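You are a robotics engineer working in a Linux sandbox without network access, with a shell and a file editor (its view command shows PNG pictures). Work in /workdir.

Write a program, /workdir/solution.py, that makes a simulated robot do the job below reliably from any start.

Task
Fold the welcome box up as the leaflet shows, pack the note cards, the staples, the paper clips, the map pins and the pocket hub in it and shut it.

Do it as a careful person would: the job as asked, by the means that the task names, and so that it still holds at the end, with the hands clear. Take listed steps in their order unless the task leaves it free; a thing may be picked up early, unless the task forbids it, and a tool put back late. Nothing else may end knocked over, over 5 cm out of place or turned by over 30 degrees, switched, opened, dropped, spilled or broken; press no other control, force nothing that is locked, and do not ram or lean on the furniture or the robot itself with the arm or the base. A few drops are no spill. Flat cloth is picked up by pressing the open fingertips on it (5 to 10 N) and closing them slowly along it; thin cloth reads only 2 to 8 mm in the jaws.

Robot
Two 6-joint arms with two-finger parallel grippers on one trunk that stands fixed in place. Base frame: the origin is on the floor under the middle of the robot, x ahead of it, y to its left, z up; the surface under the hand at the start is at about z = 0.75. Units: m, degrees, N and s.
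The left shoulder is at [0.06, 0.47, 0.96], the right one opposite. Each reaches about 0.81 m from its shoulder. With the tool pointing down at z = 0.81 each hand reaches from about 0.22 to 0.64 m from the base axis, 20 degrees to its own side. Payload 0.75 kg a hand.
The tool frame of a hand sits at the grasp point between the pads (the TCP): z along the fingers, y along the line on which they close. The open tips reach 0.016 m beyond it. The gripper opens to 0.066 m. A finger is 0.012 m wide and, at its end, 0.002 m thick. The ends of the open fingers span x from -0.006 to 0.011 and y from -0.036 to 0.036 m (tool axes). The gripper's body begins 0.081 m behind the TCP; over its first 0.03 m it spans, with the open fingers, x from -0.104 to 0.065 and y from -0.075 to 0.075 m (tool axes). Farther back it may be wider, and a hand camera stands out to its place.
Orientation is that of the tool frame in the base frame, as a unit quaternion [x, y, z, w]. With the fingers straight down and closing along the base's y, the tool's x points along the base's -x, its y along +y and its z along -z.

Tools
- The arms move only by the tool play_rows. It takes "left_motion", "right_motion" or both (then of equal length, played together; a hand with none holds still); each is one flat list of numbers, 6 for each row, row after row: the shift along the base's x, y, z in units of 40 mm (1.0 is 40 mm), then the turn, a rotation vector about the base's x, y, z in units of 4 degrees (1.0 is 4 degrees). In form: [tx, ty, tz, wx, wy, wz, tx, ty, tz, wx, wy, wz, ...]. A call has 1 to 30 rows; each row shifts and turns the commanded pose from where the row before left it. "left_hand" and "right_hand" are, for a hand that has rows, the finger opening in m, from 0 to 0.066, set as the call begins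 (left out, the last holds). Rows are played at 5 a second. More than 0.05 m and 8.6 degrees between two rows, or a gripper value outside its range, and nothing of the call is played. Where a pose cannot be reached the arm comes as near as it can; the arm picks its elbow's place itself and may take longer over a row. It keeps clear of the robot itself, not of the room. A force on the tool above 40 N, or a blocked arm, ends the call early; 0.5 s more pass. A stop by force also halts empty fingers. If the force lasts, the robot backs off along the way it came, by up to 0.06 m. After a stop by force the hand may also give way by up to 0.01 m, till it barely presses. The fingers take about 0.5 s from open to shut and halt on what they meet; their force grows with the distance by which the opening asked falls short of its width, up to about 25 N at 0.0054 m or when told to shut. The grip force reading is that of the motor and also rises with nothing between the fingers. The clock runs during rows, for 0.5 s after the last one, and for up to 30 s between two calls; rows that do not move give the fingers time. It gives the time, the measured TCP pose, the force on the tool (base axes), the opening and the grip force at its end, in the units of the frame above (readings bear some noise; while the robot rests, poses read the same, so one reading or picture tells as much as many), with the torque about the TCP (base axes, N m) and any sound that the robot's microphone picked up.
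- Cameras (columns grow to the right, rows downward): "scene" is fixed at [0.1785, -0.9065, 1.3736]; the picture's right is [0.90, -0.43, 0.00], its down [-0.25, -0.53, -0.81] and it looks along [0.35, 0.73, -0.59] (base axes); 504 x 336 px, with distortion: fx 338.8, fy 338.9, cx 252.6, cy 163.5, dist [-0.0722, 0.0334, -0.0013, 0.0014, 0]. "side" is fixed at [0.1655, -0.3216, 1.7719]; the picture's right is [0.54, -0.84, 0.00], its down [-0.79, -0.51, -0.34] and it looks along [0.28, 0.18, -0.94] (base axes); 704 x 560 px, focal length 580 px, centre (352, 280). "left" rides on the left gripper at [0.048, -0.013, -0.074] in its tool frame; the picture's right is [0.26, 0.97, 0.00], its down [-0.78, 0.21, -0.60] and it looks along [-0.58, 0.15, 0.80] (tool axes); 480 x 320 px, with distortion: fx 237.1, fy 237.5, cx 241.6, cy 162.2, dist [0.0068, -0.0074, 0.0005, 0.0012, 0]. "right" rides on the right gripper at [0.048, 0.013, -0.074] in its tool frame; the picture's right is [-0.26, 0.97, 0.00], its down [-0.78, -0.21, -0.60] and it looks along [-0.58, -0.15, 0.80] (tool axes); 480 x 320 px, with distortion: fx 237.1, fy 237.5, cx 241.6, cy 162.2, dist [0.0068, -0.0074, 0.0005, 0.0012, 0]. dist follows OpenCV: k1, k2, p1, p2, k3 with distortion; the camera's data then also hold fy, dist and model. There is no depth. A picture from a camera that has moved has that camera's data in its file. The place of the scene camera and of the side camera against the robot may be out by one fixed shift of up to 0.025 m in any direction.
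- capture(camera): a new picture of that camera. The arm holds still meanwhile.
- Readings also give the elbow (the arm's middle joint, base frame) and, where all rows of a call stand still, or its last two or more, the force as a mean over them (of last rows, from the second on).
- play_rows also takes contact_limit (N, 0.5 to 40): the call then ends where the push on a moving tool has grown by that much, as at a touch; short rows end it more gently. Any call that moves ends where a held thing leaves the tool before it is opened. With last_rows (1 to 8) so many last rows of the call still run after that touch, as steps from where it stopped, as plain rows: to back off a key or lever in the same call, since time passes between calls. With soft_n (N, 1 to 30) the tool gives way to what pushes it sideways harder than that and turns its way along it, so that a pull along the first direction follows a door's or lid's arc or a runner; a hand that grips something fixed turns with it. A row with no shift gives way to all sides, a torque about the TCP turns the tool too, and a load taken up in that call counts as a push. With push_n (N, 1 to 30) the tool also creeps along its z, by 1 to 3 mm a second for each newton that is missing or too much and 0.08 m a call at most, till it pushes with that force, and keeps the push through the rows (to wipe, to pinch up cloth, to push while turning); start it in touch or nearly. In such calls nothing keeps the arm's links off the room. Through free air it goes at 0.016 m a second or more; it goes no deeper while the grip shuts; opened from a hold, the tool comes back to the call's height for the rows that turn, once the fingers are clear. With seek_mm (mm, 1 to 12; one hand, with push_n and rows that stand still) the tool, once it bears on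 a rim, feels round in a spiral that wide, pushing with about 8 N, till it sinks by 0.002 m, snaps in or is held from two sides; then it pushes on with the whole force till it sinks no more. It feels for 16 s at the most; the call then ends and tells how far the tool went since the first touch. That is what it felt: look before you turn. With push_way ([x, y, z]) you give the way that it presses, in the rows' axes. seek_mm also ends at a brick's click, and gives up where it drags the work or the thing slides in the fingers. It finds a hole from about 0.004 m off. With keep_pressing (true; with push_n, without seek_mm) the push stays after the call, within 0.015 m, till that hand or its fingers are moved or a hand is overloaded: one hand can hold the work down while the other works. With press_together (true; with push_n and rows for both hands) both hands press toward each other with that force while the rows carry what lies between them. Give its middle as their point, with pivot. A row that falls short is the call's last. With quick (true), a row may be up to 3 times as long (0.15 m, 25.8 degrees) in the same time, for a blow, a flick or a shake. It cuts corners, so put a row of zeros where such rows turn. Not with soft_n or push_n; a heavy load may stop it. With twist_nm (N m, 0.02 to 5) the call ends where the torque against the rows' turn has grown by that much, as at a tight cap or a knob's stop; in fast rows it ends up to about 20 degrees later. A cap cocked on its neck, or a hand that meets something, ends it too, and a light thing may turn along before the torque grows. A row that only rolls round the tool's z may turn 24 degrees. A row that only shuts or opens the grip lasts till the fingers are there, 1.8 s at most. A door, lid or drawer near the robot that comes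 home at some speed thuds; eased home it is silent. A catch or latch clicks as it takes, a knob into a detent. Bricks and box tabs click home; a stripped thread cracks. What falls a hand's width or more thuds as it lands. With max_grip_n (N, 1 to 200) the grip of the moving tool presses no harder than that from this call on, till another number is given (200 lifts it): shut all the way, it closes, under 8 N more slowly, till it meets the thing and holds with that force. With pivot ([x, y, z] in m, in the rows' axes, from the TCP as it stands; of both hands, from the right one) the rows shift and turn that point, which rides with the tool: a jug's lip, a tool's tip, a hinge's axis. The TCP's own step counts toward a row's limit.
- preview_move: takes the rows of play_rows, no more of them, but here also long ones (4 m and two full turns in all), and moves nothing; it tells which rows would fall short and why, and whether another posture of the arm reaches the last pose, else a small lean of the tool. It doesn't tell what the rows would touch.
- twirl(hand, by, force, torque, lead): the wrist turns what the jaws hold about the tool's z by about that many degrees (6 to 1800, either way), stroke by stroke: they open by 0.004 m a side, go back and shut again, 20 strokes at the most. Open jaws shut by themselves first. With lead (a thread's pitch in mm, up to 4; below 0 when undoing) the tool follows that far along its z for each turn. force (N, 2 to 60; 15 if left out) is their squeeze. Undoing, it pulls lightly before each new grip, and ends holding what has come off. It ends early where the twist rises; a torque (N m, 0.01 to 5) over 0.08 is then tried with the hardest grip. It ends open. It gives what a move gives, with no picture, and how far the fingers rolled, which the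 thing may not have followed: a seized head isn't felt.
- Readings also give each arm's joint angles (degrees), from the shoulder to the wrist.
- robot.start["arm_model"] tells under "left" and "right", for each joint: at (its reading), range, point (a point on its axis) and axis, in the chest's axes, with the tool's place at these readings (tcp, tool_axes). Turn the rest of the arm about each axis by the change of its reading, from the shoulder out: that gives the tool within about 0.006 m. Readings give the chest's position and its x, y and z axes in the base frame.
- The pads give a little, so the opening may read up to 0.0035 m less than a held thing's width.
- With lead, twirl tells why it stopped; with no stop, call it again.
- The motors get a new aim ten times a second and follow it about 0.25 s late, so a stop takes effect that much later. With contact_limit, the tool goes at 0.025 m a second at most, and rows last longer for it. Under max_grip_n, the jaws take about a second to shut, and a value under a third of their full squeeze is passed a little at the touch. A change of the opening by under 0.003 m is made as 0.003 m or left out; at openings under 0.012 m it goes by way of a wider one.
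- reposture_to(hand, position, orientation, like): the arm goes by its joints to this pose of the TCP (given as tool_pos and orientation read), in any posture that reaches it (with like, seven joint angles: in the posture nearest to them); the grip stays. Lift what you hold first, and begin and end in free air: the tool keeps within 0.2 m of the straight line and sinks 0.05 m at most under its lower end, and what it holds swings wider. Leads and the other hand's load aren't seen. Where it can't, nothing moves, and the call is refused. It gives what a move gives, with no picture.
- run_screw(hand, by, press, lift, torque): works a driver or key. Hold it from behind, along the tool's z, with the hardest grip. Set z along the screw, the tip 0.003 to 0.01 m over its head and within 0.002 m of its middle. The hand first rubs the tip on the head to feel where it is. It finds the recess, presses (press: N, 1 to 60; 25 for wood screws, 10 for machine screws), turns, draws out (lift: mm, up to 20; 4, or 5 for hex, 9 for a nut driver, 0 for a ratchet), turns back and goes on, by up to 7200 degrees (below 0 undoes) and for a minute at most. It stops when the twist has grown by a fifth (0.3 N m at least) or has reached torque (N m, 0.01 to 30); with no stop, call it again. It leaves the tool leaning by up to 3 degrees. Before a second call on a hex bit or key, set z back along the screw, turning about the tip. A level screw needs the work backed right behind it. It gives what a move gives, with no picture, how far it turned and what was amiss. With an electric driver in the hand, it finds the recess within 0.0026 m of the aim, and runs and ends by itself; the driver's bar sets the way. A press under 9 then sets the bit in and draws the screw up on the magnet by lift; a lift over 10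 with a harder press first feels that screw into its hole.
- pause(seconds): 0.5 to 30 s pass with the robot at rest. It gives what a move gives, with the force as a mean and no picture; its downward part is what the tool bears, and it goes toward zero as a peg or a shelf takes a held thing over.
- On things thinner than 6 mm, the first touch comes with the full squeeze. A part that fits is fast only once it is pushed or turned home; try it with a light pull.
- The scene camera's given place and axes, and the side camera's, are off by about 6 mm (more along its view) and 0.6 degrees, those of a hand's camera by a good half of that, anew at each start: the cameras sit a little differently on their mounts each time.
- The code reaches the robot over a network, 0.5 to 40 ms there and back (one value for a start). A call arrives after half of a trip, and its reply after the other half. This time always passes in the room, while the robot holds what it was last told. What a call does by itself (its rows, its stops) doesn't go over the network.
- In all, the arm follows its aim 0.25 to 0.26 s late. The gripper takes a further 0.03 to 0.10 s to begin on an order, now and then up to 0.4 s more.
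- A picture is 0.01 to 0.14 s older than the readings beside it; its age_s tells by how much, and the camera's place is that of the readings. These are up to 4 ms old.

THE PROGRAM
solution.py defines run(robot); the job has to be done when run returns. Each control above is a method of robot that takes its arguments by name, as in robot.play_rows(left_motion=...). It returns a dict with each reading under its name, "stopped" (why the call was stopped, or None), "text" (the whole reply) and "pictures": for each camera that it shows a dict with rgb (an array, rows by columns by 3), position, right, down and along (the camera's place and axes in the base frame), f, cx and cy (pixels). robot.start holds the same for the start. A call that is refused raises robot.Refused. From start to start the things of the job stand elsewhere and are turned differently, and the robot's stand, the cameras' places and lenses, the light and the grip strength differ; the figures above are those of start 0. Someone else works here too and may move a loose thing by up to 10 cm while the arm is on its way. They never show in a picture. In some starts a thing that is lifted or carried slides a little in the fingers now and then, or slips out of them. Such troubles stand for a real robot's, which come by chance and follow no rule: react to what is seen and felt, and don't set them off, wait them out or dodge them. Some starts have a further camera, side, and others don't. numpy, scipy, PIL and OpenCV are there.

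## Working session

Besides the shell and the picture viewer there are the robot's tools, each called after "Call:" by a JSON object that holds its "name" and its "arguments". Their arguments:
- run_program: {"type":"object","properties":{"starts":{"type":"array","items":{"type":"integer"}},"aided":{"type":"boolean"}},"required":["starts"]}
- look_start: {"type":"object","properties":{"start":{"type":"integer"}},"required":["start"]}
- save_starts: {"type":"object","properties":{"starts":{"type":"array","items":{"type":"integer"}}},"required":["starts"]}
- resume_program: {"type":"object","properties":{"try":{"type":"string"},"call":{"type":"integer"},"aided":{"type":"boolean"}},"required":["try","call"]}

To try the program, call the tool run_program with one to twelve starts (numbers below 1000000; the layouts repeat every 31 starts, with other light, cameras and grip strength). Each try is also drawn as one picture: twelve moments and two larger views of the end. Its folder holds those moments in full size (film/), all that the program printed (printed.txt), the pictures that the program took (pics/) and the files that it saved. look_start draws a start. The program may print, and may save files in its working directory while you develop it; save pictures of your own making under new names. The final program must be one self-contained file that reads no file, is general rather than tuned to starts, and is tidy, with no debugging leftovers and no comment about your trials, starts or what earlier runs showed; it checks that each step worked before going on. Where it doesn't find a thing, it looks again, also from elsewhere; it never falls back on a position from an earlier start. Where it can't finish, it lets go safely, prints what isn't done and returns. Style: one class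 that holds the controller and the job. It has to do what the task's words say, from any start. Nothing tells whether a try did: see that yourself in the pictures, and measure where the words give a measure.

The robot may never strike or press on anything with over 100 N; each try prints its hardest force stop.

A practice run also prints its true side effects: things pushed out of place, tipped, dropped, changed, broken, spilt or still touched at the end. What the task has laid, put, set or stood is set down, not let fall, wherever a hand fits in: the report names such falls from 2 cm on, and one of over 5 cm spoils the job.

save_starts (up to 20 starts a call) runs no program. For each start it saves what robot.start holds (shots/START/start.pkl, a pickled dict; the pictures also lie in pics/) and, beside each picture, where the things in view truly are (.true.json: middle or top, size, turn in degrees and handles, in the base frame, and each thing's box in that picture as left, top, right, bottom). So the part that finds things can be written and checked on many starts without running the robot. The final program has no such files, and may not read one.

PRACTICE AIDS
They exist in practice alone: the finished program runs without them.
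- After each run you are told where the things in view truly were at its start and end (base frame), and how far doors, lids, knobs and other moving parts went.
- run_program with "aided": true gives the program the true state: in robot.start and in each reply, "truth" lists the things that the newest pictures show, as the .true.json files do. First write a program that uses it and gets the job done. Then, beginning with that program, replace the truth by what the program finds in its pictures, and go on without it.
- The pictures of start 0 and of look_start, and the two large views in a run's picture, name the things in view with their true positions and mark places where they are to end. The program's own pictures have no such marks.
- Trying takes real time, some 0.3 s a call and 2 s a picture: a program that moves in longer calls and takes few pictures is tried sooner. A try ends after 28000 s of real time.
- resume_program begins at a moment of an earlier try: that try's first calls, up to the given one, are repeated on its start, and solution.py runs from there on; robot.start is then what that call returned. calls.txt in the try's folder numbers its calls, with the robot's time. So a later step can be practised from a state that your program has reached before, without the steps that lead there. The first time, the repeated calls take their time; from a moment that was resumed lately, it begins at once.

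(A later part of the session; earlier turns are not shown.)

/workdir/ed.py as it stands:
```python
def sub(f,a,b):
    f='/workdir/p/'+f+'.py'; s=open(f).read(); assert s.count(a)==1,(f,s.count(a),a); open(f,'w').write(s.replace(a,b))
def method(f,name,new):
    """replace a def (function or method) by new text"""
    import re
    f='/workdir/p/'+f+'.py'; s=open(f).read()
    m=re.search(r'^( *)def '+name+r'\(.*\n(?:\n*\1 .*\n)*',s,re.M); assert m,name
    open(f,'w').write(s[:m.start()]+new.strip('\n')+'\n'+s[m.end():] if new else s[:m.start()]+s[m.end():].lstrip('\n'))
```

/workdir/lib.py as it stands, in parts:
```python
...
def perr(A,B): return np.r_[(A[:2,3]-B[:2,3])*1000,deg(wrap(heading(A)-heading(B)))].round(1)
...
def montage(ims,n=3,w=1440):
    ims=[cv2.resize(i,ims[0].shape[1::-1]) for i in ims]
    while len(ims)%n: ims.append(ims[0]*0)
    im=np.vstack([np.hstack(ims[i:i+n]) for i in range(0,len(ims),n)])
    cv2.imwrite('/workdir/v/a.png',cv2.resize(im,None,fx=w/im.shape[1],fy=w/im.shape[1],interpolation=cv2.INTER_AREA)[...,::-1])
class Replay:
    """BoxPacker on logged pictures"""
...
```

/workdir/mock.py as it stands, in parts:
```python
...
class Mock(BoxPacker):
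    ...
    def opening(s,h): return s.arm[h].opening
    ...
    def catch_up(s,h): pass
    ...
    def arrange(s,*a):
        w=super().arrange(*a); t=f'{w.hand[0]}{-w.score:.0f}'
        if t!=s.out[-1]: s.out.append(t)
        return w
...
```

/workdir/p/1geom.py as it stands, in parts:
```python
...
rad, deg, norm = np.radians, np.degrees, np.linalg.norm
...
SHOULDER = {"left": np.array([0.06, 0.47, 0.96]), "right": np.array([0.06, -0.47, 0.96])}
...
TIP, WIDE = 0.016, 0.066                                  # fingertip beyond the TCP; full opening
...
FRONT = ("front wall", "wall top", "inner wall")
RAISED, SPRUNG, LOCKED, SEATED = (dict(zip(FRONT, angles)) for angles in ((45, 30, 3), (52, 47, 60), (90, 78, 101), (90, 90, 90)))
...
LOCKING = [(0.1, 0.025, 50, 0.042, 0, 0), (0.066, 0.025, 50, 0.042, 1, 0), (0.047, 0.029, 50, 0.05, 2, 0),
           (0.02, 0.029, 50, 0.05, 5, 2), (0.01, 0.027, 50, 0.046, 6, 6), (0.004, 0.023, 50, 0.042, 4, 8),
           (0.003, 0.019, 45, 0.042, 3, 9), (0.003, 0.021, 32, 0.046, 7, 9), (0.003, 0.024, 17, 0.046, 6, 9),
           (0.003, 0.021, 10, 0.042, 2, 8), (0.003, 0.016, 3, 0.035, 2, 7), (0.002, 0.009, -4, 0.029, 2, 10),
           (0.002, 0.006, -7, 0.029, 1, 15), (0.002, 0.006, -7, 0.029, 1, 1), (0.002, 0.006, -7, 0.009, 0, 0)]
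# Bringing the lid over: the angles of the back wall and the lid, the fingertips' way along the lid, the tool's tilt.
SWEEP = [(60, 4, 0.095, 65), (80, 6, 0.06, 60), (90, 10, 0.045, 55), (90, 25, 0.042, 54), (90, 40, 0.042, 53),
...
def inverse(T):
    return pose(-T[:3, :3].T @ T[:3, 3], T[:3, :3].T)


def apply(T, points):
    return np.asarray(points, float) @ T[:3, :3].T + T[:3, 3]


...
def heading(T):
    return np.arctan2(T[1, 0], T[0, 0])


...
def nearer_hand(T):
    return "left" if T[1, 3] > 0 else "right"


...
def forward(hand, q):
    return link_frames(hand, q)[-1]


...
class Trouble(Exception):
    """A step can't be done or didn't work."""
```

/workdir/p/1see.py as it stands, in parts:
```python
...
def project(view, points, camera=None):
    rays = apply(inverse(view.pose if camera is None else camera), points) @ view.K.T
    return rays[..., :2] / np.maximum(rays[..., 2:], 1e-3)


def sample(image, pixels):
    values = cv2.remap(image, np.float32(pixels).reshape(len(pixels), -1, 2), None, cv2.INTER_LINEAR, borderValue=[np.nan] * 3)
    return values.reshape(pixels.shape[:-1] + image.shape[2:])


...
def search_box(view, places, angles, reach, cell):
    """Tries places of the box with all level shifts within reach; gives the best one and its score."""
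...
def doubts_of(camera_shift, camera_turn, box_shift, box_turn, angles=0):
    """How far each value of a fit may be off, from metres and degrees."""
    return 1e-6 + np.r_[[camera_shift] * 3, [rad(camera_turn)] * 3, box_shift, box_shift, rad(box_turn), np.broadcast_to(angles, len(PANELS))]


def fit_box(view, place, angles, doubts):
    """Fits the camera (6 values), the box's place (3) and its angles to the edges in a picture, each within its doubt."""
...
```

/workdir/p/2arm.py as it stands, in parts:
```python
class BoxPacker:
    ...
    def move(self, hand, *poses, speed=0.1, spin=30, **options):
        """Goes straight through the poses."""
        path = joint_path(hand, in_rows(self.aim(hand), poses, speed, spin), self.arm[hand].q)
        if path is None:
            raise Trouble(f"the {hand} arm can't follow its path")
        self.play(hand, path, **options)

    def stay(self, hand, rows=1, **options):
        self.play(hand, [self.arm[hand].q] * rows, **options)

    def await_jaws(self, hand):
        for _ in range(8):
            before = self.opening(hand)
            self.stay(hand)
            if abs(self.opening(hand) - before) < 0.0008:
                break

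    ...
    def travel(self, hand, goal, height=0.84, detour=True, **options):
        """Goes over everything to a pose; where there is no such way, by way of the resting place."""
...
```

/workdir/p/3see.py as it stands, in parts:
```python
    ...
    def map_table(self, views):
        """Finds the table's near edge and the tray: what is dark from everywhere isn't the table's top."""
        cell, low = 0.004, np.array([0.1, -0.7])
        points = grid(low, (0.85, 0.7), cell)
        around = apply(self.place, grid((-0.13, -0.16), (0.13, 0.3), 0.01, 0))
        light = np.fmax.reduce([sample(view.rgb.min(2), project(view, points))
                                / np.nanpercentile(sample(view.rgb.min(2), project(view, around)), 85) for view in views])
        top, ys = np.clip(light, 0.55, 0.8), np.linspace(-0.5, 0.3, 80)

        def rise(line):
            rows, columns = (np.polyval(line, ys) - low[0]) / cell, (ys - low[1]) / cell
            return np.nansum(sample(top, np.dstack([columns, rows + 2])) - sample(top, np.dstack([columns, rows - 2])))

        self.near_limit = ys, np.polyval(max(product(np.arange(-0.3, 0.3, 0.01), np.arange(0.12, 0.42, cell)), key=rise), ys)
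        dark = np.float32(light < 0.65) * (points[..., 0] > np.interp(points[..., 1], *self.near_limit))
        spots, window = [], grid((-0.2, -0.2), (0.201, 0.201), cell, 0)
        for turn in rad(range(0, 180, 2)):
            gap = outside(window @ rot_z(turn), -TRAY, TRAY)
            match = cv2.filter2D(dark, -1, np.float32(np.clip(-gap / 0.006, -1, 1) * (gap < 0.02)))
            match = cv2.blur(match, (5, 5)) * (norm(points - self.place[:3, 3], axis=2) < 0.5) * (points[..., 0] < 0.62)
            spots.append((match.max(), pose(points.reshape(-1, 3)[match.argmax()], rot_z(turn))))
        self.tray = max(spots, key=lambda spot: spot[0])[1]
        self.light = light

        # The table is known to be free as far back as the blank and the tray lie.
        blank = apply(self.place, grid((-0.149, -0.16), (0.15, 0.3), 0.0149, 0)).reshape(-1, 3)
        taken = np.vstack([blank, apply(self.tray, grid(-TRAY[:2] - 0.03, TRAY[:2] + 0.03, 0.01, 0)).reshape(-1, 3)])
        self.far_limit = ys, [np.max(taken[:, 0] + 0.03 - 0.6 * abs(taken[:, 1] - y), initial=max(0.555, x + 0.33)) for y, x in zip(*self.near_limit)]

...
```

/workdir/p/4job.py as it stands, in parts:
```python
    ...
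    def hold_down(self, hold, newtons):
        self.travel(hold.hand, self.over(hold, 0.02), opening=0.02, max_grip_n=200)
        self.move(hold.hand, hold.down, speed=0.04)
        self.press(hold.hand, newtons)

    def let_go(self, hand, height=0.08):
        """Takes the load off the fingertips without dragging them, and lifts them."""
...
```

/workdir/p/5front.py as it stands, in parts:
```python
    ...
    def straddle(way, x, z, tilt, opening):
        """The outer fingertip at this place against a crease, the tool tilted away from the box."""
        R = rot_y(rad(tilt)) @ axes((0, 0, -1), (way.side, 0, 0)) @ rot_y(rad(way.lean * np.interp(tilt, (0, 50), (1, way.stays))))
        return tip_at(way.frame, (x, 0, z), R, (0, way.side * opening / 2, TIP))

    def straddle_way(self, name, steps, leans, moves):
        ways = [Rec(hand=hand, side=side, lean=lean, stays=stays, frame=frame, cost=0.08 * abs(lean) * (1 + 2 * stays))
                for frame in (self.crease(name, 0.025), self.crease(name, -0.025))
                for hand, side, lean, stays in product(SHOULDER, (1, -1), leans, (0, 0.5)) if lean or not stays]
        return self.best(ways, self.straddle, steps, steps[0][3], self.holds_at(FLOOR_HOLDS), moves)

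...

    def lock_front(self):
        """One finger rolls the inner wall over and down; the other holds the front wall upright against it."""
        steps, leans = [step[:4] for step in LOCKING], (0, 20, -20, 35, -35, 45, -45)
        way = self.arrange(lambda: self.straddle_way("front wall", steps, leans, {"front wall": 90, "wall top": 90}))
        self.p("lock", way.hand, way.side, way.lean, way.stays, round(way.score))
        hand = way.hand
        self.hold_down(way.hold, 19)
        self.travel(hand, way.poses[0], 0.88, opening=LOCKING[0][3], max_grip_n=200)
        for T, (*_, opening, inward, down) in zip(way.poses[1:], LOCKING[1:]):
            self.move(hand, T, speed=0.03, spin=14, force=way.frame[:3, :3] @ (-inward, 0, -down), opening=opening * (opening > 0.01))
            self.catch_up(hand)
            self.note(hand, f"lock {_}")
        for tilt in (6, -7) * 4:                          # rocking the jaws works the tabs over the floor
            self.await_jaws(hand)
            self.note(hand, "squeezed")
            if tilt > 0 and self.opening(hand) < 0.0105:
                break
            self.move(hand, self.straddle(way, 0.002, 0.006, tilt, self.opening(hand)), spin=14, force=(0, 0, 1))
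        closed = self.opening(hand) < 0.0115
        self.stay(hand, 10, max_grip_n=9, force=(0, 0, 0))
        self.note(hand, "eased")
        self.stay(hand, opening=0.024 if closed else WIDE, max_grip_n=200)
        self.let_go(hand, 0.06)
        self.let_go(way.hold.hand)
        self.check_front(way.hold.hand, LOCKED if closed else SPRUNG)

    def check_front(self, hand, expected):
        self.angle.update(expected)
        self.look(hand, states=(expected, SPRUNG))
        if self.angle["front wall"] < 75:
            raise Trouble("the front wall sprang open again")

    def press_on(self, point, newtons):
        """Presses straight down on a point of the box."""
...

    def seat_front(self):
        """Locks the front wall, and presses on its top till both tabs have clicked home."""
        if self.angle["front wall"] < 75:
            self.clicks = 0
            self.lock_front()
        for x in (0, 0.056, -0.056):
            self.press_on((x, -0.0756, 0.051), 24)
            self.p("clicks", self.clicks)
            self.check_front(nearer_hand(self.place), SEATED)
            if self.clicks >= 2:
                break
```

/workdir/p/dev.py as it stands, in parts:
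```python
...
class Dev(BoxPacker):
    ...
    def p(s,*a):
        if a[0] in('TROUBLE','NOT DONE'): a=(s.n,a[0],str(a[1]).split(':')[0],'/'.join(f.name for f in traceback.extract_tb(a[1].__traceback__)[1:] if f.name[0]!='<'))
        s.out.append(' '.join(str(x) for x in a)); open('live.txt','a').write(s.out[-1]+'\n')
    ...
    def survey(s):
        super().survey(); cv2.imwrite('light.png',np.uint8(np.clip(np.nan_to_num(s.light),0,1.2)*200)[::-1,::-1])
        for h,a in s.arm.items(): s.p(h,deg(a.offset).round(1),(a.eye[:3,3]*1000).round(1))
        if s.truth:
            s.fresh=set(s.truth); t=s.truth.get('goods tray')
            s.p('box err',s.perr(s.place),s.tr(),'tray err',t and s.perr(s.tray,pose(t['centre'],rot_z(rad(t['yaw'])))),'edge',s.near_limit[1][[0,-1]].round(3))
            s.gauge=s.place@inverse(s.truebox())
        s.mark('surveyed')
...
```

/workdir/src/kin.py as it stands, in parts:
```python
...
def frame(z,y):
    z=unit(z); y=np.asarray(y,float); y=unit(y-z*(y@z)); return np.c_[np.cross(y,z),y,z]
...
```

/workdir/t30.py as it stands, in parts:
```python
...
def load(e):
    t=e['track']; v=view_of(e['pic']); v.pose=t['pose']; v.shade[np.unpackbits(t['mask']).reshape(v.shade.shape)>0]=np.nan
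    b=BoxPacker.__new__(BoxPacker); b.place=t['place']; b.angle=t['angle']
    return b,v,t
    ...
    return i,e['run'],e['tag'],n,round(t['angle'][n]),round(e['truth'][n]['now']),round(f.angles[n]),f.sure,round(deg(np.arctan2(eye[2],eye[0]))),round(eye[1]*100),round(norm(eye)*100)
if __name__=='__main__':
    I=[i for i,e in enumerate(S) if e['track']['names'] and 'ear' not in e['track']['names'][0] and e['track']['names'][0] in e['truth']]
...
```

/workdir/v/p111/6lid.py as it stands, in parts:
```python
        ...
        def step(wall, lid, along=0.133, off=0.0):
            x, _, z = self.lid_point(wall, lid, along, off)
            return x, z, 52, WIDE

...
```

```bash
cd /workdir && cat > t31.py <<'EOF'
"""per-call trace of a function: t31.py RUN func [starts]"""
import pickle,sys,glob,re
from lib import *
for r in sorted(glob.glob(f'runs/{sys.argv[1]}*')):
    if sys.argv[3:] and r.split('start')[1] not in sys.argv[3:]: continue
    C=[c for c in pickle.load(open(r+'/calls.pkl','rb')) if c['where'][-1][0]==sys.argv[2] or [w[0] for w in c['where'][-2:]]==[sys.argv[2],'await_jaws']]
    if not C: continue
    h=max(SHOULDER,key=lambda h:np.std([c[h]['aim'] for c in C[:12]],0).sum())
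    print(r[-2:],h[0],C[0]['n'],*[f"{c[h]['op']*1000:.{int(c[h]['op']<.015)}f}/{c[h]['F'][2]:.0f}/{c[h]['g']:.0f}" for c in C])
EOF
python3 t31.py 112 lock_front; for s in 31 66 67 75 76 69 71 81; do echo $s $(grep -B12 -A12 "^lock" runs/112_start$s/out.txt | grep -E "^lock|fw=|wt=|click" | sed 's/look.*@ [^ ]* [^ ]* [^ ]*//; s/face.*@ [^ ]* [^ ]* [^ ]*//; s/NOTE heard//'); done
```

```text
31 l 494 42/1/0 50/1/0 49/2/0 46/5/0 43/7/1 43/6/2 47/1/3 47/3/2 43/5/3 35/4/4 34/7/2 28/-0/3 28/7/4 29/14/5 29/0/6 9.7/-1/19 9.2/-1/27 9.7/-2/10 24/-2/0
66 l 538 41/2/0 50/2/0 50/3/0 46/5/0 42/7/2 43/7/2 46/2/2 46/2/2 43/7/2 36/10/4 30/2/2 30/4/1 30/7/1 30/18/6 30/2/6 11.2/-2/11 8.8/-1/31 8.8/-1/31 9.4/-2/10 24/0/0
67 l 472 42/1/0 50/2/0 49/4/0 46/5/0 43/7/1 43/6/1 47/2/2 47/2/2 42/5/2 36/2/1 36/4/1 29/8/0 29/17/1 30/1/4 17/-0/15 9.2/0/25 9.2/1/25 9.5/0/10 24/-1/0
69 l 527 42/3/0 50/2/0 49/4/0 46/6/0 42/7/1 43/4/2 46/1/3 46/2/3 42/2/0 43/4/0 33/8/3 28/1/4 28/7/4 28/8/5 29/17/7 30/2/3 9.0/0/34 9.0/1/33 9.6/-0/11 24/0/0
71 l 550 42/2/0 50/2/0 50/4/0 46/6/0 43/8/1 43/5/2 47/1/3 47/2/3 43/2/3 42/6/1 33/8/4 28/3/3 29/6/4 29/13/5 29/2/6 8.9/-1/33 8.9/1/33 9.7/-2/10 24/-2/0
75 l 437 42/2/0 50/0/0 50/5/0 46/5/0 42/7/1 42/4/1 47/0/3 47/2/3 40/5/4 43/4/6 28/0/6 36/7/2 30/4/2 31/16/8 31/2/9 9.0/-0/28 9.0/-0/28 9.5/-2/10 24/-1/0
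76 l 506 42/2/0 50/2/0 49/4/0 45/5/0 43/7/1 43/6/2 47/0/2 45/2/2 42/6/2 33/3/3 36/6/1 36/5/1 28/8/4 29/17/6 29/3/7 9.4/-0/26 9.0/-1/33 9.6/-2/10 24/-2/0
81 l 477 42/2/0 50/2/0 50/2/0 45/5/0 43/7/2 43/6/2 46/2/2 46/2/2 42/6/1 35/6/1 30/6/2 29/14/1 30/1/4 9.3/-3/26 8.8/-2/33 9.5/-3/10 24/-2/0
31 424 wt=17 449 wt=22 474 wt=24 iw=1 484 fw=43 lock left 1 -20 0 -11 517 fw=90 wt=78 rfe=90 iw=101 521 : click, click clicks 2 526 wt=91 iw=88 lfe=90 ls=89
66 467 wt=13 493 wt=21 518 fw=43 wt=23 iw=1 lock left 1 -20 0 -6 562 fw=90 rfe=90 wt=78 iw=102 566 : click, click clicks 2 571 wt=94 iw=85 lfe=90
67 391 wt=16 416 wt=22 452 fw=44 wt=24 iw=1 lock left 1 -20 0 -9 495 fw=90 wt=78 iw=101 rfe=90 499 : click, click clicks 2 504 wt=90 iw=89 rs=89 lfe=90
75 392 wt=17 417 wt=19 iw=1 rs=90 427 fw=44 lock left 1 -20 0 -6 460 rfe=90 fw=90 wt=78 iw=101 463 : click, click clicks 2 469 wt=94 iw=85 lfe=90 ls=90
76 461 wt=16 486 rs=91 fw=44 wt=18 iw=1 ls=89 lock left 1 -20 0 -5 529 rfe=90 fw=90 wt=78 iw=101 533 : click, click clicks 2 538 wt=91 iw=88 lfe=90
69 447 wt=10 iw=2 472 wt=17 iw=3 507 fw=43 wt=19 iw=5 lock left 1 -20 0 -6 551 rfe=90 fw=90 wt=70 iw=108 clicks 0 clicks 0 clicks 0
71 480 wt=16 505 wt=22 530 wt=24 iw=1 540 fw=44 lock left 1 -20 0 -7 573 fw=90 wt=70 iw=108 rfe=90 clicks 0 clicks 0 clicks 0
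81 407 wt=14 432 wt=22 457 fw=44 wt=24 iw=1 467 fw=42 lock left 1 -20 0 -7 498 fw=90 rfe=90 wt=70 rs=88 iw=108 clicks 0 clicks 0 clicks 0
```

```bash
cd /workdir && python3 - <<'EOF'
from ed import *
sub('5front','''        self.stay(hand, 10, max_grip_n=9, force=(0, 0, 0))
        self.note(hand, "eased")
''','''        for tilt, grip in ((6, 12), (-7, 200)) * 2 * closed:   # with the grip eased on the way out, it works them into their slots
            self.stay(hand, 2, max_grip_n=grip, force=(0, 0, 0))
            self.note(hand, "grip")
            self.move(hand, self.straddle(way, 0.002, 0.006, tilt, self.opening(hand)), spin=14)
            self.note(hand, f"rocked {tilt}")
        self.stay(hand, 5, max_grip_n=9, force=(0, 0, 0))
        self.note(hand, "eased")
''')
EOF
cat > p/x.py <<'EOF'
STATE=('112_start71',540)
def job(d):
    note=d.note
    def n(h,tag=''):
        d.verbose=(not tag.startswith('lock') or '0.006' in tag) and 'scene'
        note(h,tag)
        if d.verbose: d.p('    ',*[d.truth[k]['now'] for k in FRONT if k in d.fresh])
    d.note=n
    d.seat_front()
EOF
./mk
```

```text
(no output)
```

Call:
{"name": "resume_program", "arguments": {"try": "112_start71", "call": 540, "aided": true}}

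```text
start 71: the program ran to its end; ended at 1240 s after 65 calls; force stops 0; side effects: none; picture: runs/113_start71/film.png
truly, at the start (base frame, m): welcome box middle [0.336, -0.223, 0.751], turned -166.0 degrees; note cards middle [0.459, 0.167, 0.763], turned 36.0 degrees; welcome box inside top [0.336, -0.225, 0.753], turned -166.0 degrees; staples middle [0.483, 0.079, 0.762], turned 121.0 degrees; paper clips middle [0.537, 0.117, 0.764], turned 126.0 degrees; map pins middle [0.532, -0.004, 0.764], turned 119.0 degrees; pocket hub middle [0.588, 0.035, 0.762], turned 125.0 degrees; welcome box front wall middle [0.311, -0.12, 0.751], turned to -0.0 degrees (shut 90.0, open 0.0); welcome box wall top middle [0.305, -0.093, 0.751], turned to -0.0 degrees (shut 90.0, open 0.0); welcome box inner wall middle [0.298, -0.067, 0.751], turned to 0.0 degrees (shut 90.0, open 0.0); goods tray middle [0.513, 0.084, 0.754], turned 33.0 degrees; welcome box left front ear middle [0.433, -0.089, 0.751], turned to -0.0 degrees (shut 90.0, open 0.0); welcome box right front ear middle [0.189, -0.148, 0.751], turned to -0.0 degrees (shut 90.0, open 0.0); welcome box left side middle [0.458, -0.193, 0.751], turned to 0.0 degrees (shut 90.0, open 0.0); welcome box right side middle [0.214, -0.252, 0.751], turned to 0.0 degrees (shut 90.0, open 0.0); welcome box back wall middle [0.361, -0.326, 0.751], turned to -0.0 degrees (shut 90.0, open 0.0)
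truly, at the end (base frame, m): welcome box middle [0.362, -0.105, 0.752], turned 172.0 degrees; note cards middle [0.464, 0.167, 0.763], turned 40.0 degrees; welcome box inside top [0.362, -0.107, 0.753], turned 172.0 degrees; staples middle [0.494, 0.081, 0.762], turned 125.0 degrees; paper clips middle [0.545, 0.123, 0.764], turned 130.0 degrees; map pins middle [0.549, 0.001, 0.764], turned 123.0 degrees; pocket hub middle [0.601, 0.044, 0.762], turned 129.0 degrees; welcome box wall top middle [0.373, -0.028, 0.8], turned to 89.7 degrees (shut 90.0, open 0.0); welcome box inner wall middle [0.372, -0.032, 0.776], turned to 89.4 degrees (shut 90.0, open 0.0); welcome box front wall middle [0.374, -0.024, 0.776], turned to 89.4 degrees (shut 90.0, open 0.0); welcome box right side middle [0.261, -0.091, 0.776], turned to 89.2 degrees (shut 90.0, open 0.0); welcome box right front ear middle [0.301, -0.018, 0.776], turned to 89.6 degrees (shut 90.0, open 0.0); welcome box right back ear middle [0.277, -0.172, 0.776], turned to 91.3 degrees (shut 90.0, open 0.0); welcome box left front ear middle [0.445, -0.038, 0.775], turned to 89.6 degrees (shut 90.0, open 0.0); welcome box left side middle [0.462, -0.12, 0.776], turned to 90.1 degrees (shut 90.0, open 0.0); welcome box left back ear middle [0.424, -0.193, 0.775], turned to 90.8 degrees (shut 90.0, open 0.0)
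truly, parts that move: welcome box front wall turns from 90 (shut) to 0 (open) degrees: -0 at the start, -2.4 to 90.7 on the way, 89.4 at the end; welcome box wall top turns from 90 (shut) to 0 (open) degrees: -0 at the start, -0.1 to 98.4 on the way, 89.7 at the end; welcome box inner wall turns from 90 (shut) to 0 (open) degrees: 0 at the start, -0.8 to 109.3 on the way, 89.4 at the end; welcome box left front ear turns from 90 (shut) to 0 (open) degrees: -0 at the start, -42.1 to 148.7 on the way, 89.6 at the end; welcome box right front ear turns from 90 (shut) to 0 (open) degrees: -0 at the start, -28.9 to 147.5 on the way, 89.6 at the end; welcome box left side turns from 90 (shut) to 0 (open) degrees: 0 at the start, 0 to 150 on the way, 90.1 at the end; welcome box right side turns from 90 (shut) to 0 (open) degrees: 0 at the start, 0 to 147 on the way, 89.2 at the end; welcome box back wall turns from 90 (shut) to 0 (open) degrees: -0 at the start, -0.8 to 1.5 on the way, 0 at the end
```

```bash
cd /workdir; ./o | cut -c1-150
```

```text
== 113_start71
lock left 1 -20 0 -7
559 gave
562 gave
565 lock [0.002, 0.006, -7] e -4 0 1 F 3 -5 18 op 28.9 6 @.363 -.106 171 fw=90 wt=98 iw=58 lfe=90 rfe=90 rs=91
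 90.4 97.5 58.5
567 lock [0.002, 0.006, -7] e -4 0 2 F 2 -3 2 op 29.1 7 @.363 -.106 171 
 90.5 97.1 58.5
569 lock [0.002, 0.006, -7] e -4 0 6 F -2 5 -1 op 9.1 32 @.363 -.106 171 tilt1 wt=71 iw=109 rs=88 bw=2
 90.4 70.9 109.2
571 squeezed e -4 0 5 F -4 6 -1 op 8.9 33 @.363 -.106 171 tilt1
 90.4 70.9 109.3
573 grip e -4 0 4 F -6 8 -2 op 9.3 13 @.363 -.106 171 
 90.3 71.9 108.3
575 rocked 6 e -4 0 0 F -9 10 -5 op 9.5 14 @.363 -.106 171 wt=72 iw=108 bw=0
 89.8 72.2 107.9
577 grip e -3 0 0 F -7 8 -3 op 9.1 33 @.363 -.106 171 
 89.8 72.7 107.5
578 NOTE heard : click, click
579 rocked -7 e -3 0 1 F 3 -6 4 op 8.9 32 @.362 -.105 172 wt=81 iw=100
 90.5 80.7 99.9
581 grip e -3 0 1 F 2 -5 4 op 9.3 14 @.362 -.105 172 
 90.5 80.7 99.8
583 rocked 6 e -3 0 -1 F -5 8 -4 op 9.3 14 @.362 -.105 172 
 89.6 80.7 99.8
585 grip e -3 0 -1 F -7 11 -4 op 9.1 34 @.362 -.105 172 
 89.5 80.7 99.8
587 rocked -7 e -2 -1 1 F 3 -5 5 op 8.9 33 @.362 -.105 172 wt=82 iw=99
 90.5 81.9 98.7
589 eased e -2 -1 0 F 2 -5 1 op 9.3 11 @.362 -.105 172 
 90.5 82.0 98.6
595 r wt-4 iw+4 rfe-3 @.362 -.105 172 iw=98
595 alt 51 0.72
602 pressed e -1 1 0 F -2 -4 22 op 19.9 0 @.362 -.105 172 wt=90 iw=90
 90.5 89.6 89.5
clicks 2
605 r rfe-3 lfe-3 @.362 -.105 172 
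605 alt 38 0.61
real 95 cpu 3 sim 1239.7 calls 605
```

```bash
cd /workdir && python3 - <<'EOF'
from ed import *
method('5front','lock_front','''
    def lock_front(self):
        """One finger rolls the inner wall over and down; the other holds the front wall upright against it."""
        steps, leans = LOCKING if self.angle["front wall"] < 75 else RELOCKING, (0, 20, -20, 35, -35, 45, -45)
        way = self.arrange(lambda: self.straddle_way("front wall", [step[:4] for step in steps], leans, {"front wall": 90, "wall top": 90}))
        self.p("lock", way.hand, way.side, way.lean, way.stays, round(way.score))
        hand = way.hand
        self.hold_down(way.hold, 19)
        self.travel(hand, way.poses[0], 0.88, opening=steps[0][3], max_grip_n=200)
        for T, (*_, opening, inward, down) in zip(way.poses[1:], steps[1:]):
            self.move(hand, T, speed=0.03, spin=14, force=way.frame[:3, :3] @ (-inward, 0, -down), opening=opening * (opening > 0.01))
            self.catch_up(hand)
            self.note(hand, f"lock {_}")
        for _ in range(6):                                # rocking the jaws works the tabs over the floor and into their slots
            self.await_jaws(hand)
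            closed = self.opening(hand) < 0.0105
            if self.clicks >= 2:
                break
            for tilt, grip in ((6, 12 if closed else 200), (-7, 200)):
                self.stay(hand, 2, max_grip_n=grip, force=(0, 0, 0 if closed else 1))
                self.move(hand, self.straddle(way, 0.002, 0.006, tilt, self.opening(hand)), spin=14)
        self.stay(hand, 5, max_grip_n=9, force=(0, 0, 0))
        self.stay(hand, opening=0.024 if closed else WIDE, max_grip_n=200)
        self.let_go(hand, 0.06)
        self.let_go(way.hold.hand)
        self.check_front(way.hold.hand, LOCKED if closed else SPRUNG)
''')
method('5front','seat_front','''
    def seat_front(self):
        """Locks the front wall, and presses on its top till both tabs have clicked home."""
        if self.angle["front wall"] < 75 or not self.clicks:
            self.clicks = 0
            self.lock_front()
        for x in (0, 0.056, -0.056):
            self.press_on((x, -0.0756, 0.051), 24)
            self.p("clicks", self.clicks)
            if not self.clicks:
                raise Trouble("the tabs don't go into their slots")
            self.check_front(nearer_hand(self.place), SEATED)
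            if self.clicks >= 2:
                break
''')
sub('1geom','# Bringing the lid over','RELOCKING = [(0.01, 0.07, -7, 0.029, 0, 0), (0.007, 0.008, -7, 0.029, 0, 0), *LOCKING[-2:]]\n# Bringing the lid over')
EOF
./o 112_start73 "turning the ears" | cut -c1-130 | head -40; python3 t31.py 112 raise_front 73 75; ./o 112_start79 "raising the sides" | cut -c1-130 | head -30
```

```text
== 112_start73
MARK turning the ears in 355 t 772.0
371 gave
379 face r 36 0.90 err 0.9 0.4 0.1 @.449 -.347 18 
381 r @.449 -.347 18 h53 s-3
shift to [ 0.336 -0.229] 26
391 r wt-4 rs-3 @.348 -.233 26 wt=19
415 face r 49 0.78 err 0.6 0.1 0.0 fw+3 wt-6 rs-3 @.348 -.233 26 wt=20
418 look l UNSURE 39 0.66 err 1.3 -1.3 0.1 bw-6 rs-3 @.348 -.233 26 l=-2 bw=6
418 look l UNSURE 39 0.66 err 1.3 -1.3 0.1 bw-6 rs-3 @.348 -.233 26 
420 look l UNSURE 48 0.82 err 1.4 -1.1 0.2 wt-3 bw-6 rs-3 @.348 -.233 26 
420 TROUBLE the front wall didn't stay up raise_front
422 face r 40 0.66 err 0.6 -0.5 0.3 wt-6 bw-6 @.348 -.233 26 
422 face r 40 0.66 err 0.6 -0.5 0.3 wt-6 bw-6 @.348 -.233 26 
424 look l UNSURE 44 0.80 err 1.0 -1.3 0.2 wt-5 bw-6 @.348 -.233 26 
426 look l UNSURE 39 0.68 err 1.2 -1.3 0.0 bw-6 rs-3 @.348 -.233 26 
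426 look l UNSURE 39 0.68 err 1.2 -1.3 0.0 bw-6 rs-3 @.348 -.233 26 
449 face r 51 0.84 err 0.9 0.8 -0.2 wt-6 @.349 -.233 27 
452 look l UNSURE 39 0.68 err 1.2 -1.0 -0.1 bw-6 @.349 -.233 27 
452 look l UNSURE 39 0.68 err 1.2 -1.0 -0.1 bw-6 @.349 -.233 27 
454 look l UNSURE 46 0.84 err 1.3 -1.0 -0.1 wt-5 bw-6 @.349 -.233 27 
454 TROUBLE the front wall didn't stay up raise_front
456 face r 41 0.67 err 0.4 -0.6 0.1 wt-6 bw-6 @.349 -.233 27 
456 face r 41 0.67 err 0.4 -0.6 0.1 wt-6 bw-6 @.349 -.233 27 
458 look l UNSURE 49 0.86 err 1.3 -1.1 -0.1 wt-5 bw-6 @.349 -.233 27 
460 look l UNSURE 38 0.67 err 1.2 -0.9 -0.2 bw-6 @.349 -.233 27 
460 look l UNSURE 38 0.67 err 1.2 -0.9 -0.2 bw-6 @.349 -.233 27 
483 face r 46 0.75 err 1.0 0.6 -0.3 fw+6 wt-11 @.348 -.231 27 
486 look l UNSURE 38 0.64 err 1.1 -1.8 -0.2 bw-6 @.348 -.231 27 
486 look l UNSURE 38 0.64 err 1.1 -1.8 -0.2 bw-6 @.348 -.231 27 
488 look l UNSURE 46 0.86 err 0.8 -1.4 -0.2 wt-9 bw-6 @.348 -.231 27 
488 TROUBLE the front wall didn't stay up raise_front
490 face r 42 0.67 err 0.2 -0.7 0.0 fw+3 wt-12 bw-6 @.348 -.231 27 
490 face r 42 0.67 err 0.2 -0.7 0.0 fw+3 wt-12 bw-6 @.348 -.231 27 
492 look l UNSURE 48 0.83 err 1.2 -1.3 -0.1 fw+4 wt-9 bw-6 @.348 -.231 27 
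494 look l UNSURE 36 0.64 err 1.1 -1.5 -0.3 fw+7 bw-6 @.348 -.231 27 
494 look l UNSURE 36 0.64 err 1.1 -1.5 -0.3 fw+7 bw-6 @.348 -.231 27 
518 face r 34 0.82 err -0.9 0.4 0.2 fw+3 @.346 -.23 26 wt=29
520 look l 34 0.67 err 1.4 -2.0 -0.2 bw-6 @.346 -.23 26 
520 l bw-6 @.346 -.23 26 h53 s-6
73 r 400 50/-2/1 50/2/0 50/-3/0 50/-3/1 50/-4/0 50/-3/1 50/-2/1 50/-2/1 50/-3/1 50/-3/1 50/-3/1 50/1/0 50/-3/0 50/2/0 50/-3/0 50/-3/0 50/-2/0 50/-3/1 50/-2/1 50/-3/1 50/-3/1 50/-2/1 50/-3/0 50/2/0 50/-2/0 50/2/0 50/-2/0 50/-3/0 50/-3/0 50/-3/1 50/-3/1 50/-3/0 50/-3/1 50/-2/1 50/-3/1 50/0/0 50/-2/0 50/2/0 50/-2/0 50/-3/1 50/-3/0 50/-2/1 50/-2/1 50/-2/1 50/-3/1 50/-2/0 50/-3/1 50/0/0
75 l 403 50/1/1 50/-4/1 50/-6/1 50/-5/2 50/-5/1 50/2/1 50/2/0 50/0/0 50/1/0 50/2/0 50/3/0 50/-3/0
== 112_start79
MARK raising the sides 335 t 666.5
337 r @.321 -.216 339 
356 r @.32 -.214 339 lbe=91 ls=90 h155 s-4
358 r rbe+17 @.321 -.214 339 
shift to [ 0.322 -0.242] 355
368 look r 77 0.88 err -2.1 -1.0 0.1 rbe+17 @.322 -.24 355 ls=89 lfe=-6
387 look r 47 0.64 err 2.0 -1.2 1.2 rs+7 @.32 -.239 354 rs=82 rbe=85
387 look r 47 0.64 err 2.0 -1.2 1.2 rs+7 @.32 -.239 354 h155 s-6
393 NOTE heard : thud, thud
405 look r UNSURE 1 0.01 err -113.5 -144.3 38.3 @.428 -.101 320 
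405 look r UNSURE 14 0.15 err -44.9 -212.6 35.5 @.428 -.101 320 
407 look r UNSURE 4 0.05 err -50.9 -150.4 35.5 @.428 -.101 320 
407 look r UNSURE 5 0.07 err -50.1 -149.2 36.2 @.428 -.101 320 
409 look r UNSURE 8 0.11 err -60.1 -258.3 34.4 @.428 -.101 320 
411 look r UNSURE 15 0.19 err -43.9 -172.2 35.3 @.428 -.101 320 
413 look r UNSURE 5 0.06 err -49.5 -258.5 40.0 @.428 -.101 320 
413 TROUBLE the box can't be made out fold_ear/look/look/sight
418 look r UNSURE 3 0.04 err -84.6 -164.0 45.6 @.428 -.101 320 
418 look r UNSURE 9 0.10 err -57.0 -217.3 34.8 @.428 -.101 320 
420 look r UNSURE 11 0.12 err -54.8 -201.1 34.8 @.428 -.101 320 
420 look r UNSURE 11 0.12 err -54.7 -201.0 34.9 @.428 -.101 320 
422 look r UNSURE 16 0.20 err -48.7 -186.5 36.1 @.428 -.101 320 
424 look r UNSURE 14 0.15 err -43.8 -195.1 35.8 @.428 -.101 320 
426 look r UNSURE 8 0.09 err -59.1 -271.6 34.8 @.428 -.101 320 
426 TROUBLE the box can't be made out look/look/sight
428 look r UNSURE 3 0.05 err -96.9 -146.5 37.8 @.428 -.101 320 
428 look r UNSURE 4 0.05 err -50.2 -145.5 36.2 @.428 -.101 320 
430 look r UNSURE 14 0.15 err -44.1 -186.9 35.7 @.428 -.101 320 
430 look r UNSURE 14 0.15 err -44.2 -188.8 35.7 @.428 -.101 320 
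```

View /workdir/runs/112_start79/film.png

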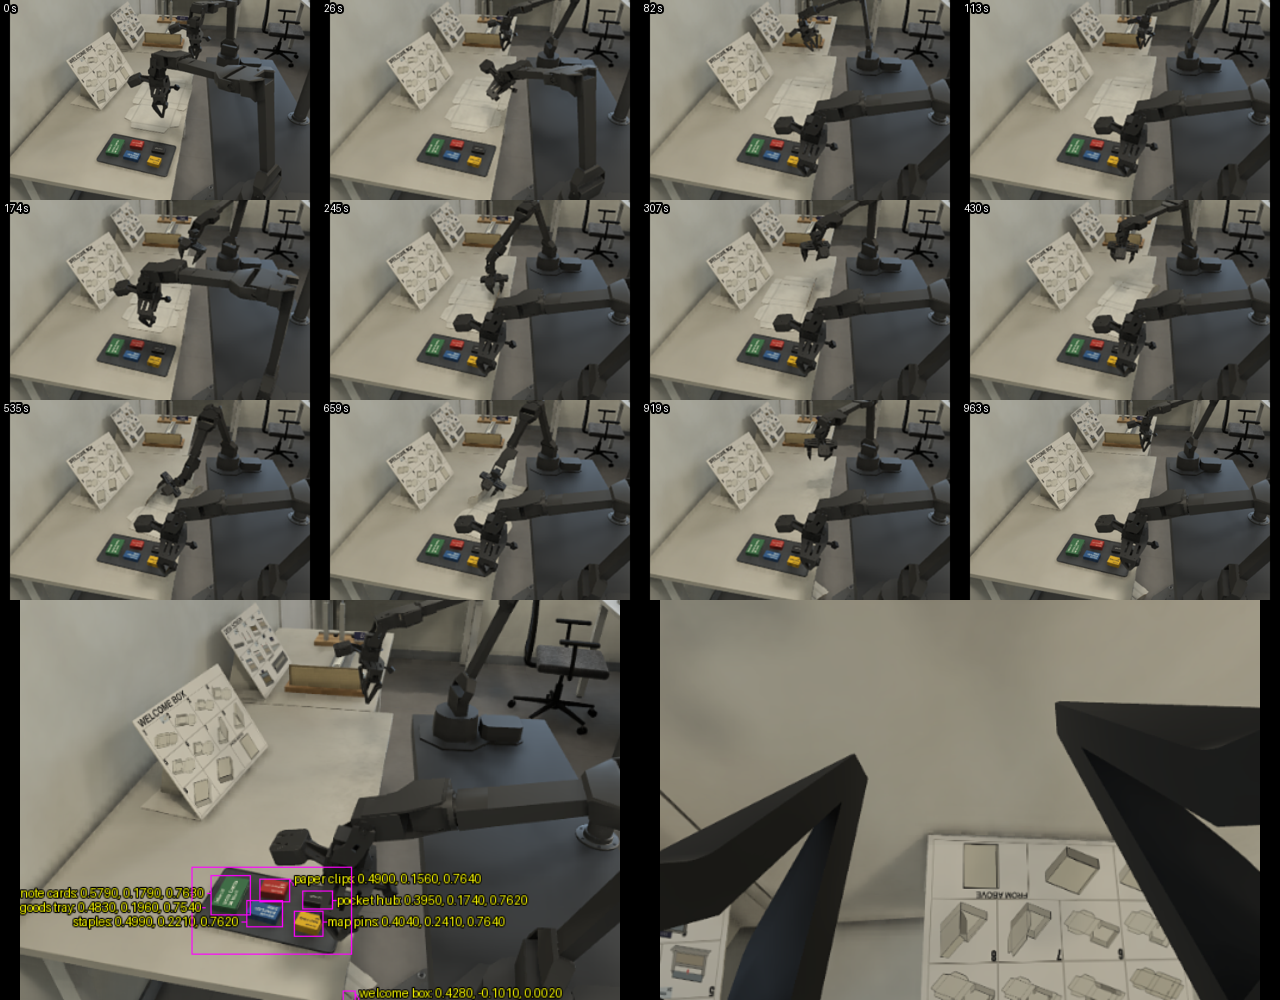

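```bash
cd /workdir && grep "box err" runs/112_start{79,73}/out.txt | cut -c1-170; cat > t32.py <<'EOF'
"""calls a..b of a run: tool tip in box frame, force"""
import pickle,sys
from lib import *
r='runs/'+sys.argv[1]; a,b=map(int,sys.argv[2:4])
C=pickle.load(open(r+'/calls.pkl','rb')); S=pickle.load(open(r+'/states.pkl','rb')); st=S[max([k for k in S if k<=a] or [min(S)])]; P=st['place']
print('place',P[:2,3].round(3),round(deg(heading(P))))
prev=None
for c in C:
    if a<=c['n']<=b:
        o=[c['n'],'/'.join(w[0] for w in c['where'][-2:])]
        for h in SHOULDER:
            if prev is None or norm(prev[h]['aim']-c[h]['aim'])+norm(prev[h]['ff']-c[h]['ff'])+abs(prev[h]['op']-c[h]['op'])>1e-3 or c['stop']:
                T=inverse(P)@forward(h,c[h]['q']); o+=[h[0],*(apply(T,(0,0,TIP))*1000).round().astype(int),'t',round(deg(np.arccos(-T[2,2]))),'F',*(P[:3,:3].T@c[h]['F']).round().astype(int),'op',round(c[h]['op']*1000),round(c[h]['g']),'|']
        print(*o,(c['stop'] or '')[11:18])
    prev=c
EOF
python3 t32.py 112_start79 384 396; python3 t32.py 112_start73 398 412
```

```text
runs/112_start79/out.txt:box err 1.2 2.2 0.3 @ 0.42 -0.274 352  tray err 1.0 0.0 0.0 edge [0.169 0.161]
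runs/112_start73/out.txt:box err -8.7 -3.1 -0.4 @ 0.484 -0.318 31  tray err -7.0 -1.0 -1.0 edge [0.157 0.149]
place [ 0.321 -0.239] -5
384 turn_ears/fold_ear r 61 77 66 t 3 F -1 0 -2 op 18 0 | 
385 fold_ear/let_go l -61 262 85 t 9 F 0 0 -2 op 20 0 | 
386 peer/travel r 44 21 213 t 16 F -1 1 -1 op 66 0 | 
387 peer/snap 
388 hold_down/travel l -58 261 78 t 10 F 2 -4 0 op 20 0 | 
389 hold_down/travel l -61 262 20 t 10 F 1 0 1 op 20 0 | 
390 fold_ear/hold_down l -62 262 4 t 9 F -1 2 2 op 20 0 | 
391 hold_down/press l -63 262 3 t 9 F -2 3 4 op 20 0 | 
392 hold_down/press l -68 268 -9 t 7 F 0 0 1 op 20 0 | 
393 fold_ear/travel r 67 82 63 t 1 F -1 -1 0 op 22 0 | 
394 fold_ear/travel r 65 83 62 t 1 F 1 0 0 op 22 0 | 
395 turn_ears/fold_ear r 65 83 32 t 1 F 1 0 0 op 22 0 | 
396 turn_ears/fold_ear r 64 83 32 t 1 F 2 1 1 op 0 21 | 
place [ 0.34  -0.236] 26
398 raise_front/travel r 23 -177 99 t 42 F -3 2 1 op 50 0 | 
399 raise_front/travel r 25 -178 58 t 42 F 0 0 2 op 50 0 | 
400 build_front/raise_front r 26 -147 24 t 44 F 3 -4 -2 op 50 1 | 
401 build_front/raise_front r 28 -136 36 t 51 F -3 2 2 op 50 0 | 
402 build_front/raise_front r 28 -135 51 t 50 F 4 -3 -3 op 50 0 | 
403 build_front/raise_front r 26 -131 61 t 50 F 3 -4 -3 op 50 1 | 
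404 build_front/raise_front r 24 -124 69 t 50 F 4 -4 -4 op 50 0 | 
405 build_front/raise_front r 25 -115 79 t 50 F 5 -5 -3 op 50 1 | 
406 build_front/raise_front r 25 -105 86 t 50 F 1 -4 -2 op 50 1 | 
407 build_front/raise_front r 24 -87 90 t 50 F 4 -5 -2 op 50 1 | 
408 build_front/raise_front r 24 -77 93 t 50 F 3 -4 -3 op 50 1 | 
409 build_front/raise_front r 24 -64 95 t 50 F 4 -4 -3 op 50 1 | 
410 build_front/raise_front 
411 build_front/raise_front r 24 -170 75 t 50 F -2 2 1 op 50 0 | 
412 raise_front/let_go l -1 69 87 t 38 F 0 0 -2 op 20 0 | 
```

```bash
cd /workdir && python3 - <<'EOF'
from lib import *
import re
ims=[]
for r in sorted(glob.glob('runs/112*')+glob.glob('runs/100_start6[348]')+glob.glob('runs/100_start72')+glob.glob('runs/089_start[346][034]')+['runs/089_start37']):
    im=cv2.imread(r+'/light.png'); st=pickle.load(open(r+'/states.pkl','rb')); st=st[min(st)]
    ys,xs=st['near_limit']
    for y,x in zip(ys[::6],xs[::6]): cv2.circle(im,(im.shape[1]-1-int((y+.7)/.004),im.shape[0]-1-int((x-.1)/.004)),2,(255,0,0),-1)
    im=im[50:]; cv2.putText(im,r[-2:],(5,20),0,.6,(255,255,0),2); ims.append(im)
montage(ims,4,1400)
EOF
```

```text
(no output)
```

View /workdir/v/a.png

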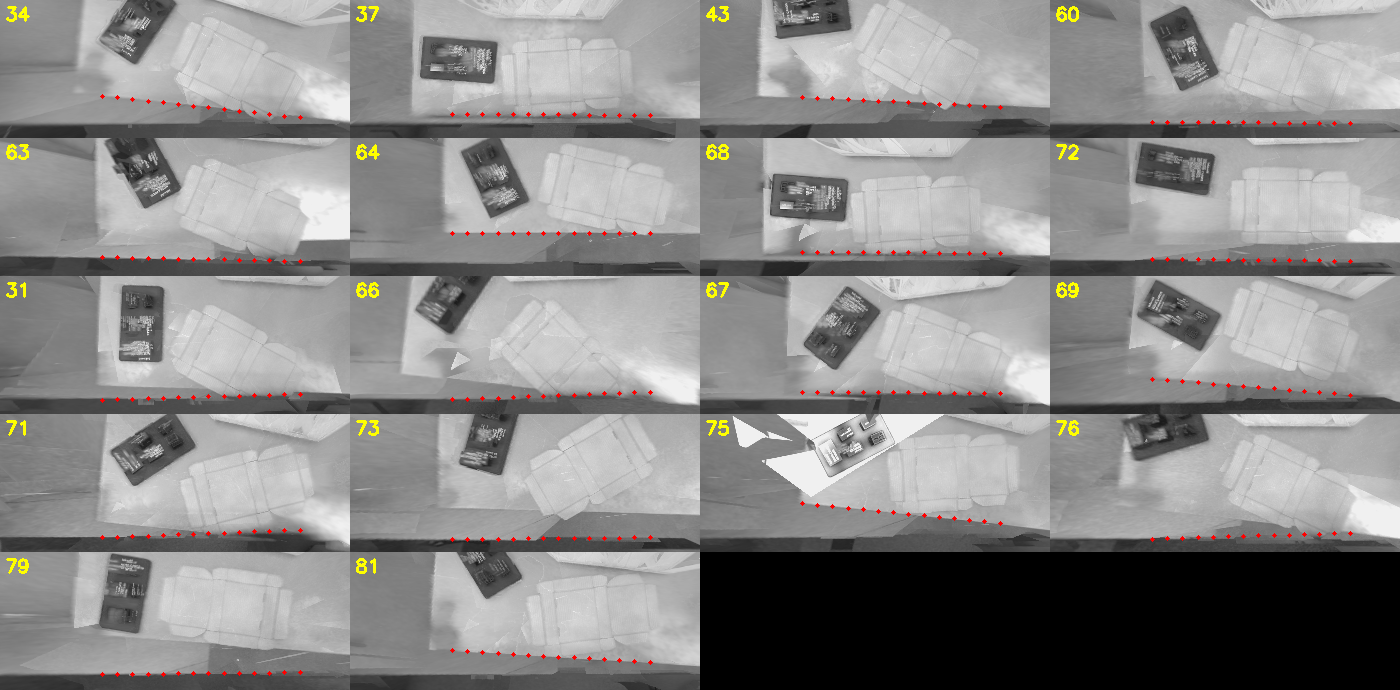

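```bash
cd /workdir && python3 - <<'EOF'
from ed import *
sub('3see','''        light = np.fmax.reduce([sample(view.rgb.min(2), project(view, points))
                                / np.nanpercentile(sample(view.rgb.min(2), project(view, around)), 85) for view in views])
        top, ys = np.clip(light, 0.55, 0.8), np.linspace(-0.5, 0.3, 80)

        def rise(line):
            rows, columns = (np.polyval(line, ys) - low[0]) / cell, (ys - low[1]) / cell
            return np.nansum(sample(top, np.dstack([columns, rows + 2])) - sample(top, np.dstack([columns, rows - 2])))
''','''        lights, ys = [], np.linspace(-0.6, 0.3, 90)
        for view in views:
            white = view.rgb.min(2)
            level = max(np.percentile(np.nan_to_num(sample(white, project(view, around))), 88), np.percentile(white, 88))
            lights.append(sample(white, project(view, points)) / level)
        light, lights = np.fmax.reduce(lights), np.float32(lights)
        steps = np.clip(np.log((lights[:, 2:] + 0.01) / (lights[:, :-2] + 0.01)), -0.1, 0.15) * (np.minimum(lights[:, 2:], lights[:, :-2]) > 0.3)
        steps = np.nansum(steps, 0)

        def rise(line):
            return np.nansum(sample(steps, np.dstack([ys - low[1], np.polyval(line, ys) - low[0] - cell]) / cell))
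''')
sub('3see','''np.arange(-0.3, 0.3, 0.01), np.arange(0.12, 0.42, cell)), key=rise), ys)
''','''np.arange(-0.3, 0.3, 0.007), np.arange(0.08, 0.42, 0.003)), key=rise), ys)
        self.light = steps, rise
''')
sub('3see','''        self.light = light
''','''        self.light += light,
''')
sub('dev','np.nan_to_num(s.light)','np.nan_to_num(s.light[2])')
EOF
cat > t33.py <<'EOF'
from lib import *
from multiprocessing import Pool
import os
def one(r):
    b=Replay(r[5:]); st=pickle.load(open(r+'/states.pkl','rb')); n=min(st); st=st[n]; b.arm=st['arm']; b.place=st['place']
    V=[b.view(e) for e in b.L if int(e['tag'])<=n]
    for v in V:
        if not hasattr(v,'hand'):
            v.pose=b.place@inverse(search_box(v,[b.place],b.angle,0.06,0.004)[0])@v.pose; v.pose=fit_box(v,b.place,b.angle,doubts_of(0.01,0.5,0,0)).camera
    b.map_table(V); steps,rise,light=b.light
    ys,xs=b.near_limit; L=np.polyfit(ys,xs,1)
    alt=max((rise(l),l) for l in product(np.arange(-0.3,0.3,0.01),np.arange(0.08,0.42,0.004)) if abs(np.polyval(l,ys)-xs).mean()>0.025)
    print(r[-2:],L.round(3),round(rise(L)),'alt',round(alt[0]),np.round(alt[1],2),'tray',perr(b.tray,st['tray']),flush=True)
    im=np.uint8(np.clip(np.nan_to_num(light[1:-1]),0,1.2)*160); im=np.dstack([im,np.uint8(np.clip(im+steps*150,0,255)),im])[::-1,::-1].copy()
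    for y,x in zip(ys[::8],xs[::8]): cv2.circle(im,(im.shape[1]-1-int((y+.7)/.004),im.shape[0]-int((x-.1)/.004)),2,(255,0,0),-1)
    im=im[50:]; cv2.putText(im,r[-2:],(5,20),0,.6,(255,255,0),2); return im
if __name__=='__main__':
    R=sorted(sum([glob.glob('runs/'+a) for a in sys.argv[1:]],[]))
    montage(Pool(2).map(one,R),4,1400)
EOF
OMP_NUM_THREADS=1 python3 t33.py '112*' '100_start6[348]' 100_start72 '089_start[346][034]'
```

```text
34 [0.106 0.239] 77 alt 28 [-0.04  0.16] tray [ 0. -4.  0.]
63 [-0.027  0.227] 57 alt 36 [0.   0.18] tray [ 0. -4. -2.]
43 [0.036 0.248] 71 alt 20 [0.16 0.31] tray [0. 0. 0.]
64 [0.001 0.272] 93 alt 47 [0.21 0.41] tray [0. 0. 0.]
60 [-0.027  0.197] 61 alt 42 [0.   0.27] tray [0. 0. 0.]
68 [0.008 0.191] 88 alt 52 [-0.09  0.24] tray [ 0. -4.  0.]
72 [-0.006  0.227] 90 alt 65 [0.   0.28] tray [ 0. -4.  0.]
67 [-0.006  0.182] 82 alt 38 [0.08 0.22] tray [0. 0. 0.]
31 [0.036 0.203] 73 alt 55 [-0.03  0.17] tray [0. 0. 0.]
69 [0.085 0.218] 49 alt 29 [0.29 0.35] tray [0. 0. 0.]
66 [0.085 0.209] 68 alt 58 [-0.03  0.17] tray [-4. -4.  0.]
71 [0.015 0.185] 54 alt 54 [-0.26  0.17] tray [0. 0. 2.]
73 [0.029 0.266] 70 alt 28 [-0.07  0.24] tray [ 0. -4.  0.]
79 [0.078 0.296] 80 alt 44 [0.15 0.36] tray [0. 0. 0.]
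75 [0.106 0.263] 77 alt 49 [-0.07  0.3 ] tray [  16. -144.   24.]
81 [0.064 0.239] 91 alt 50 [-0.14  0.27] tray [0. 0. 0.]
76 [0.12  0.233] 70 alt 48 [-0.01  0.17] tray [ 4. -8.  0.]
```

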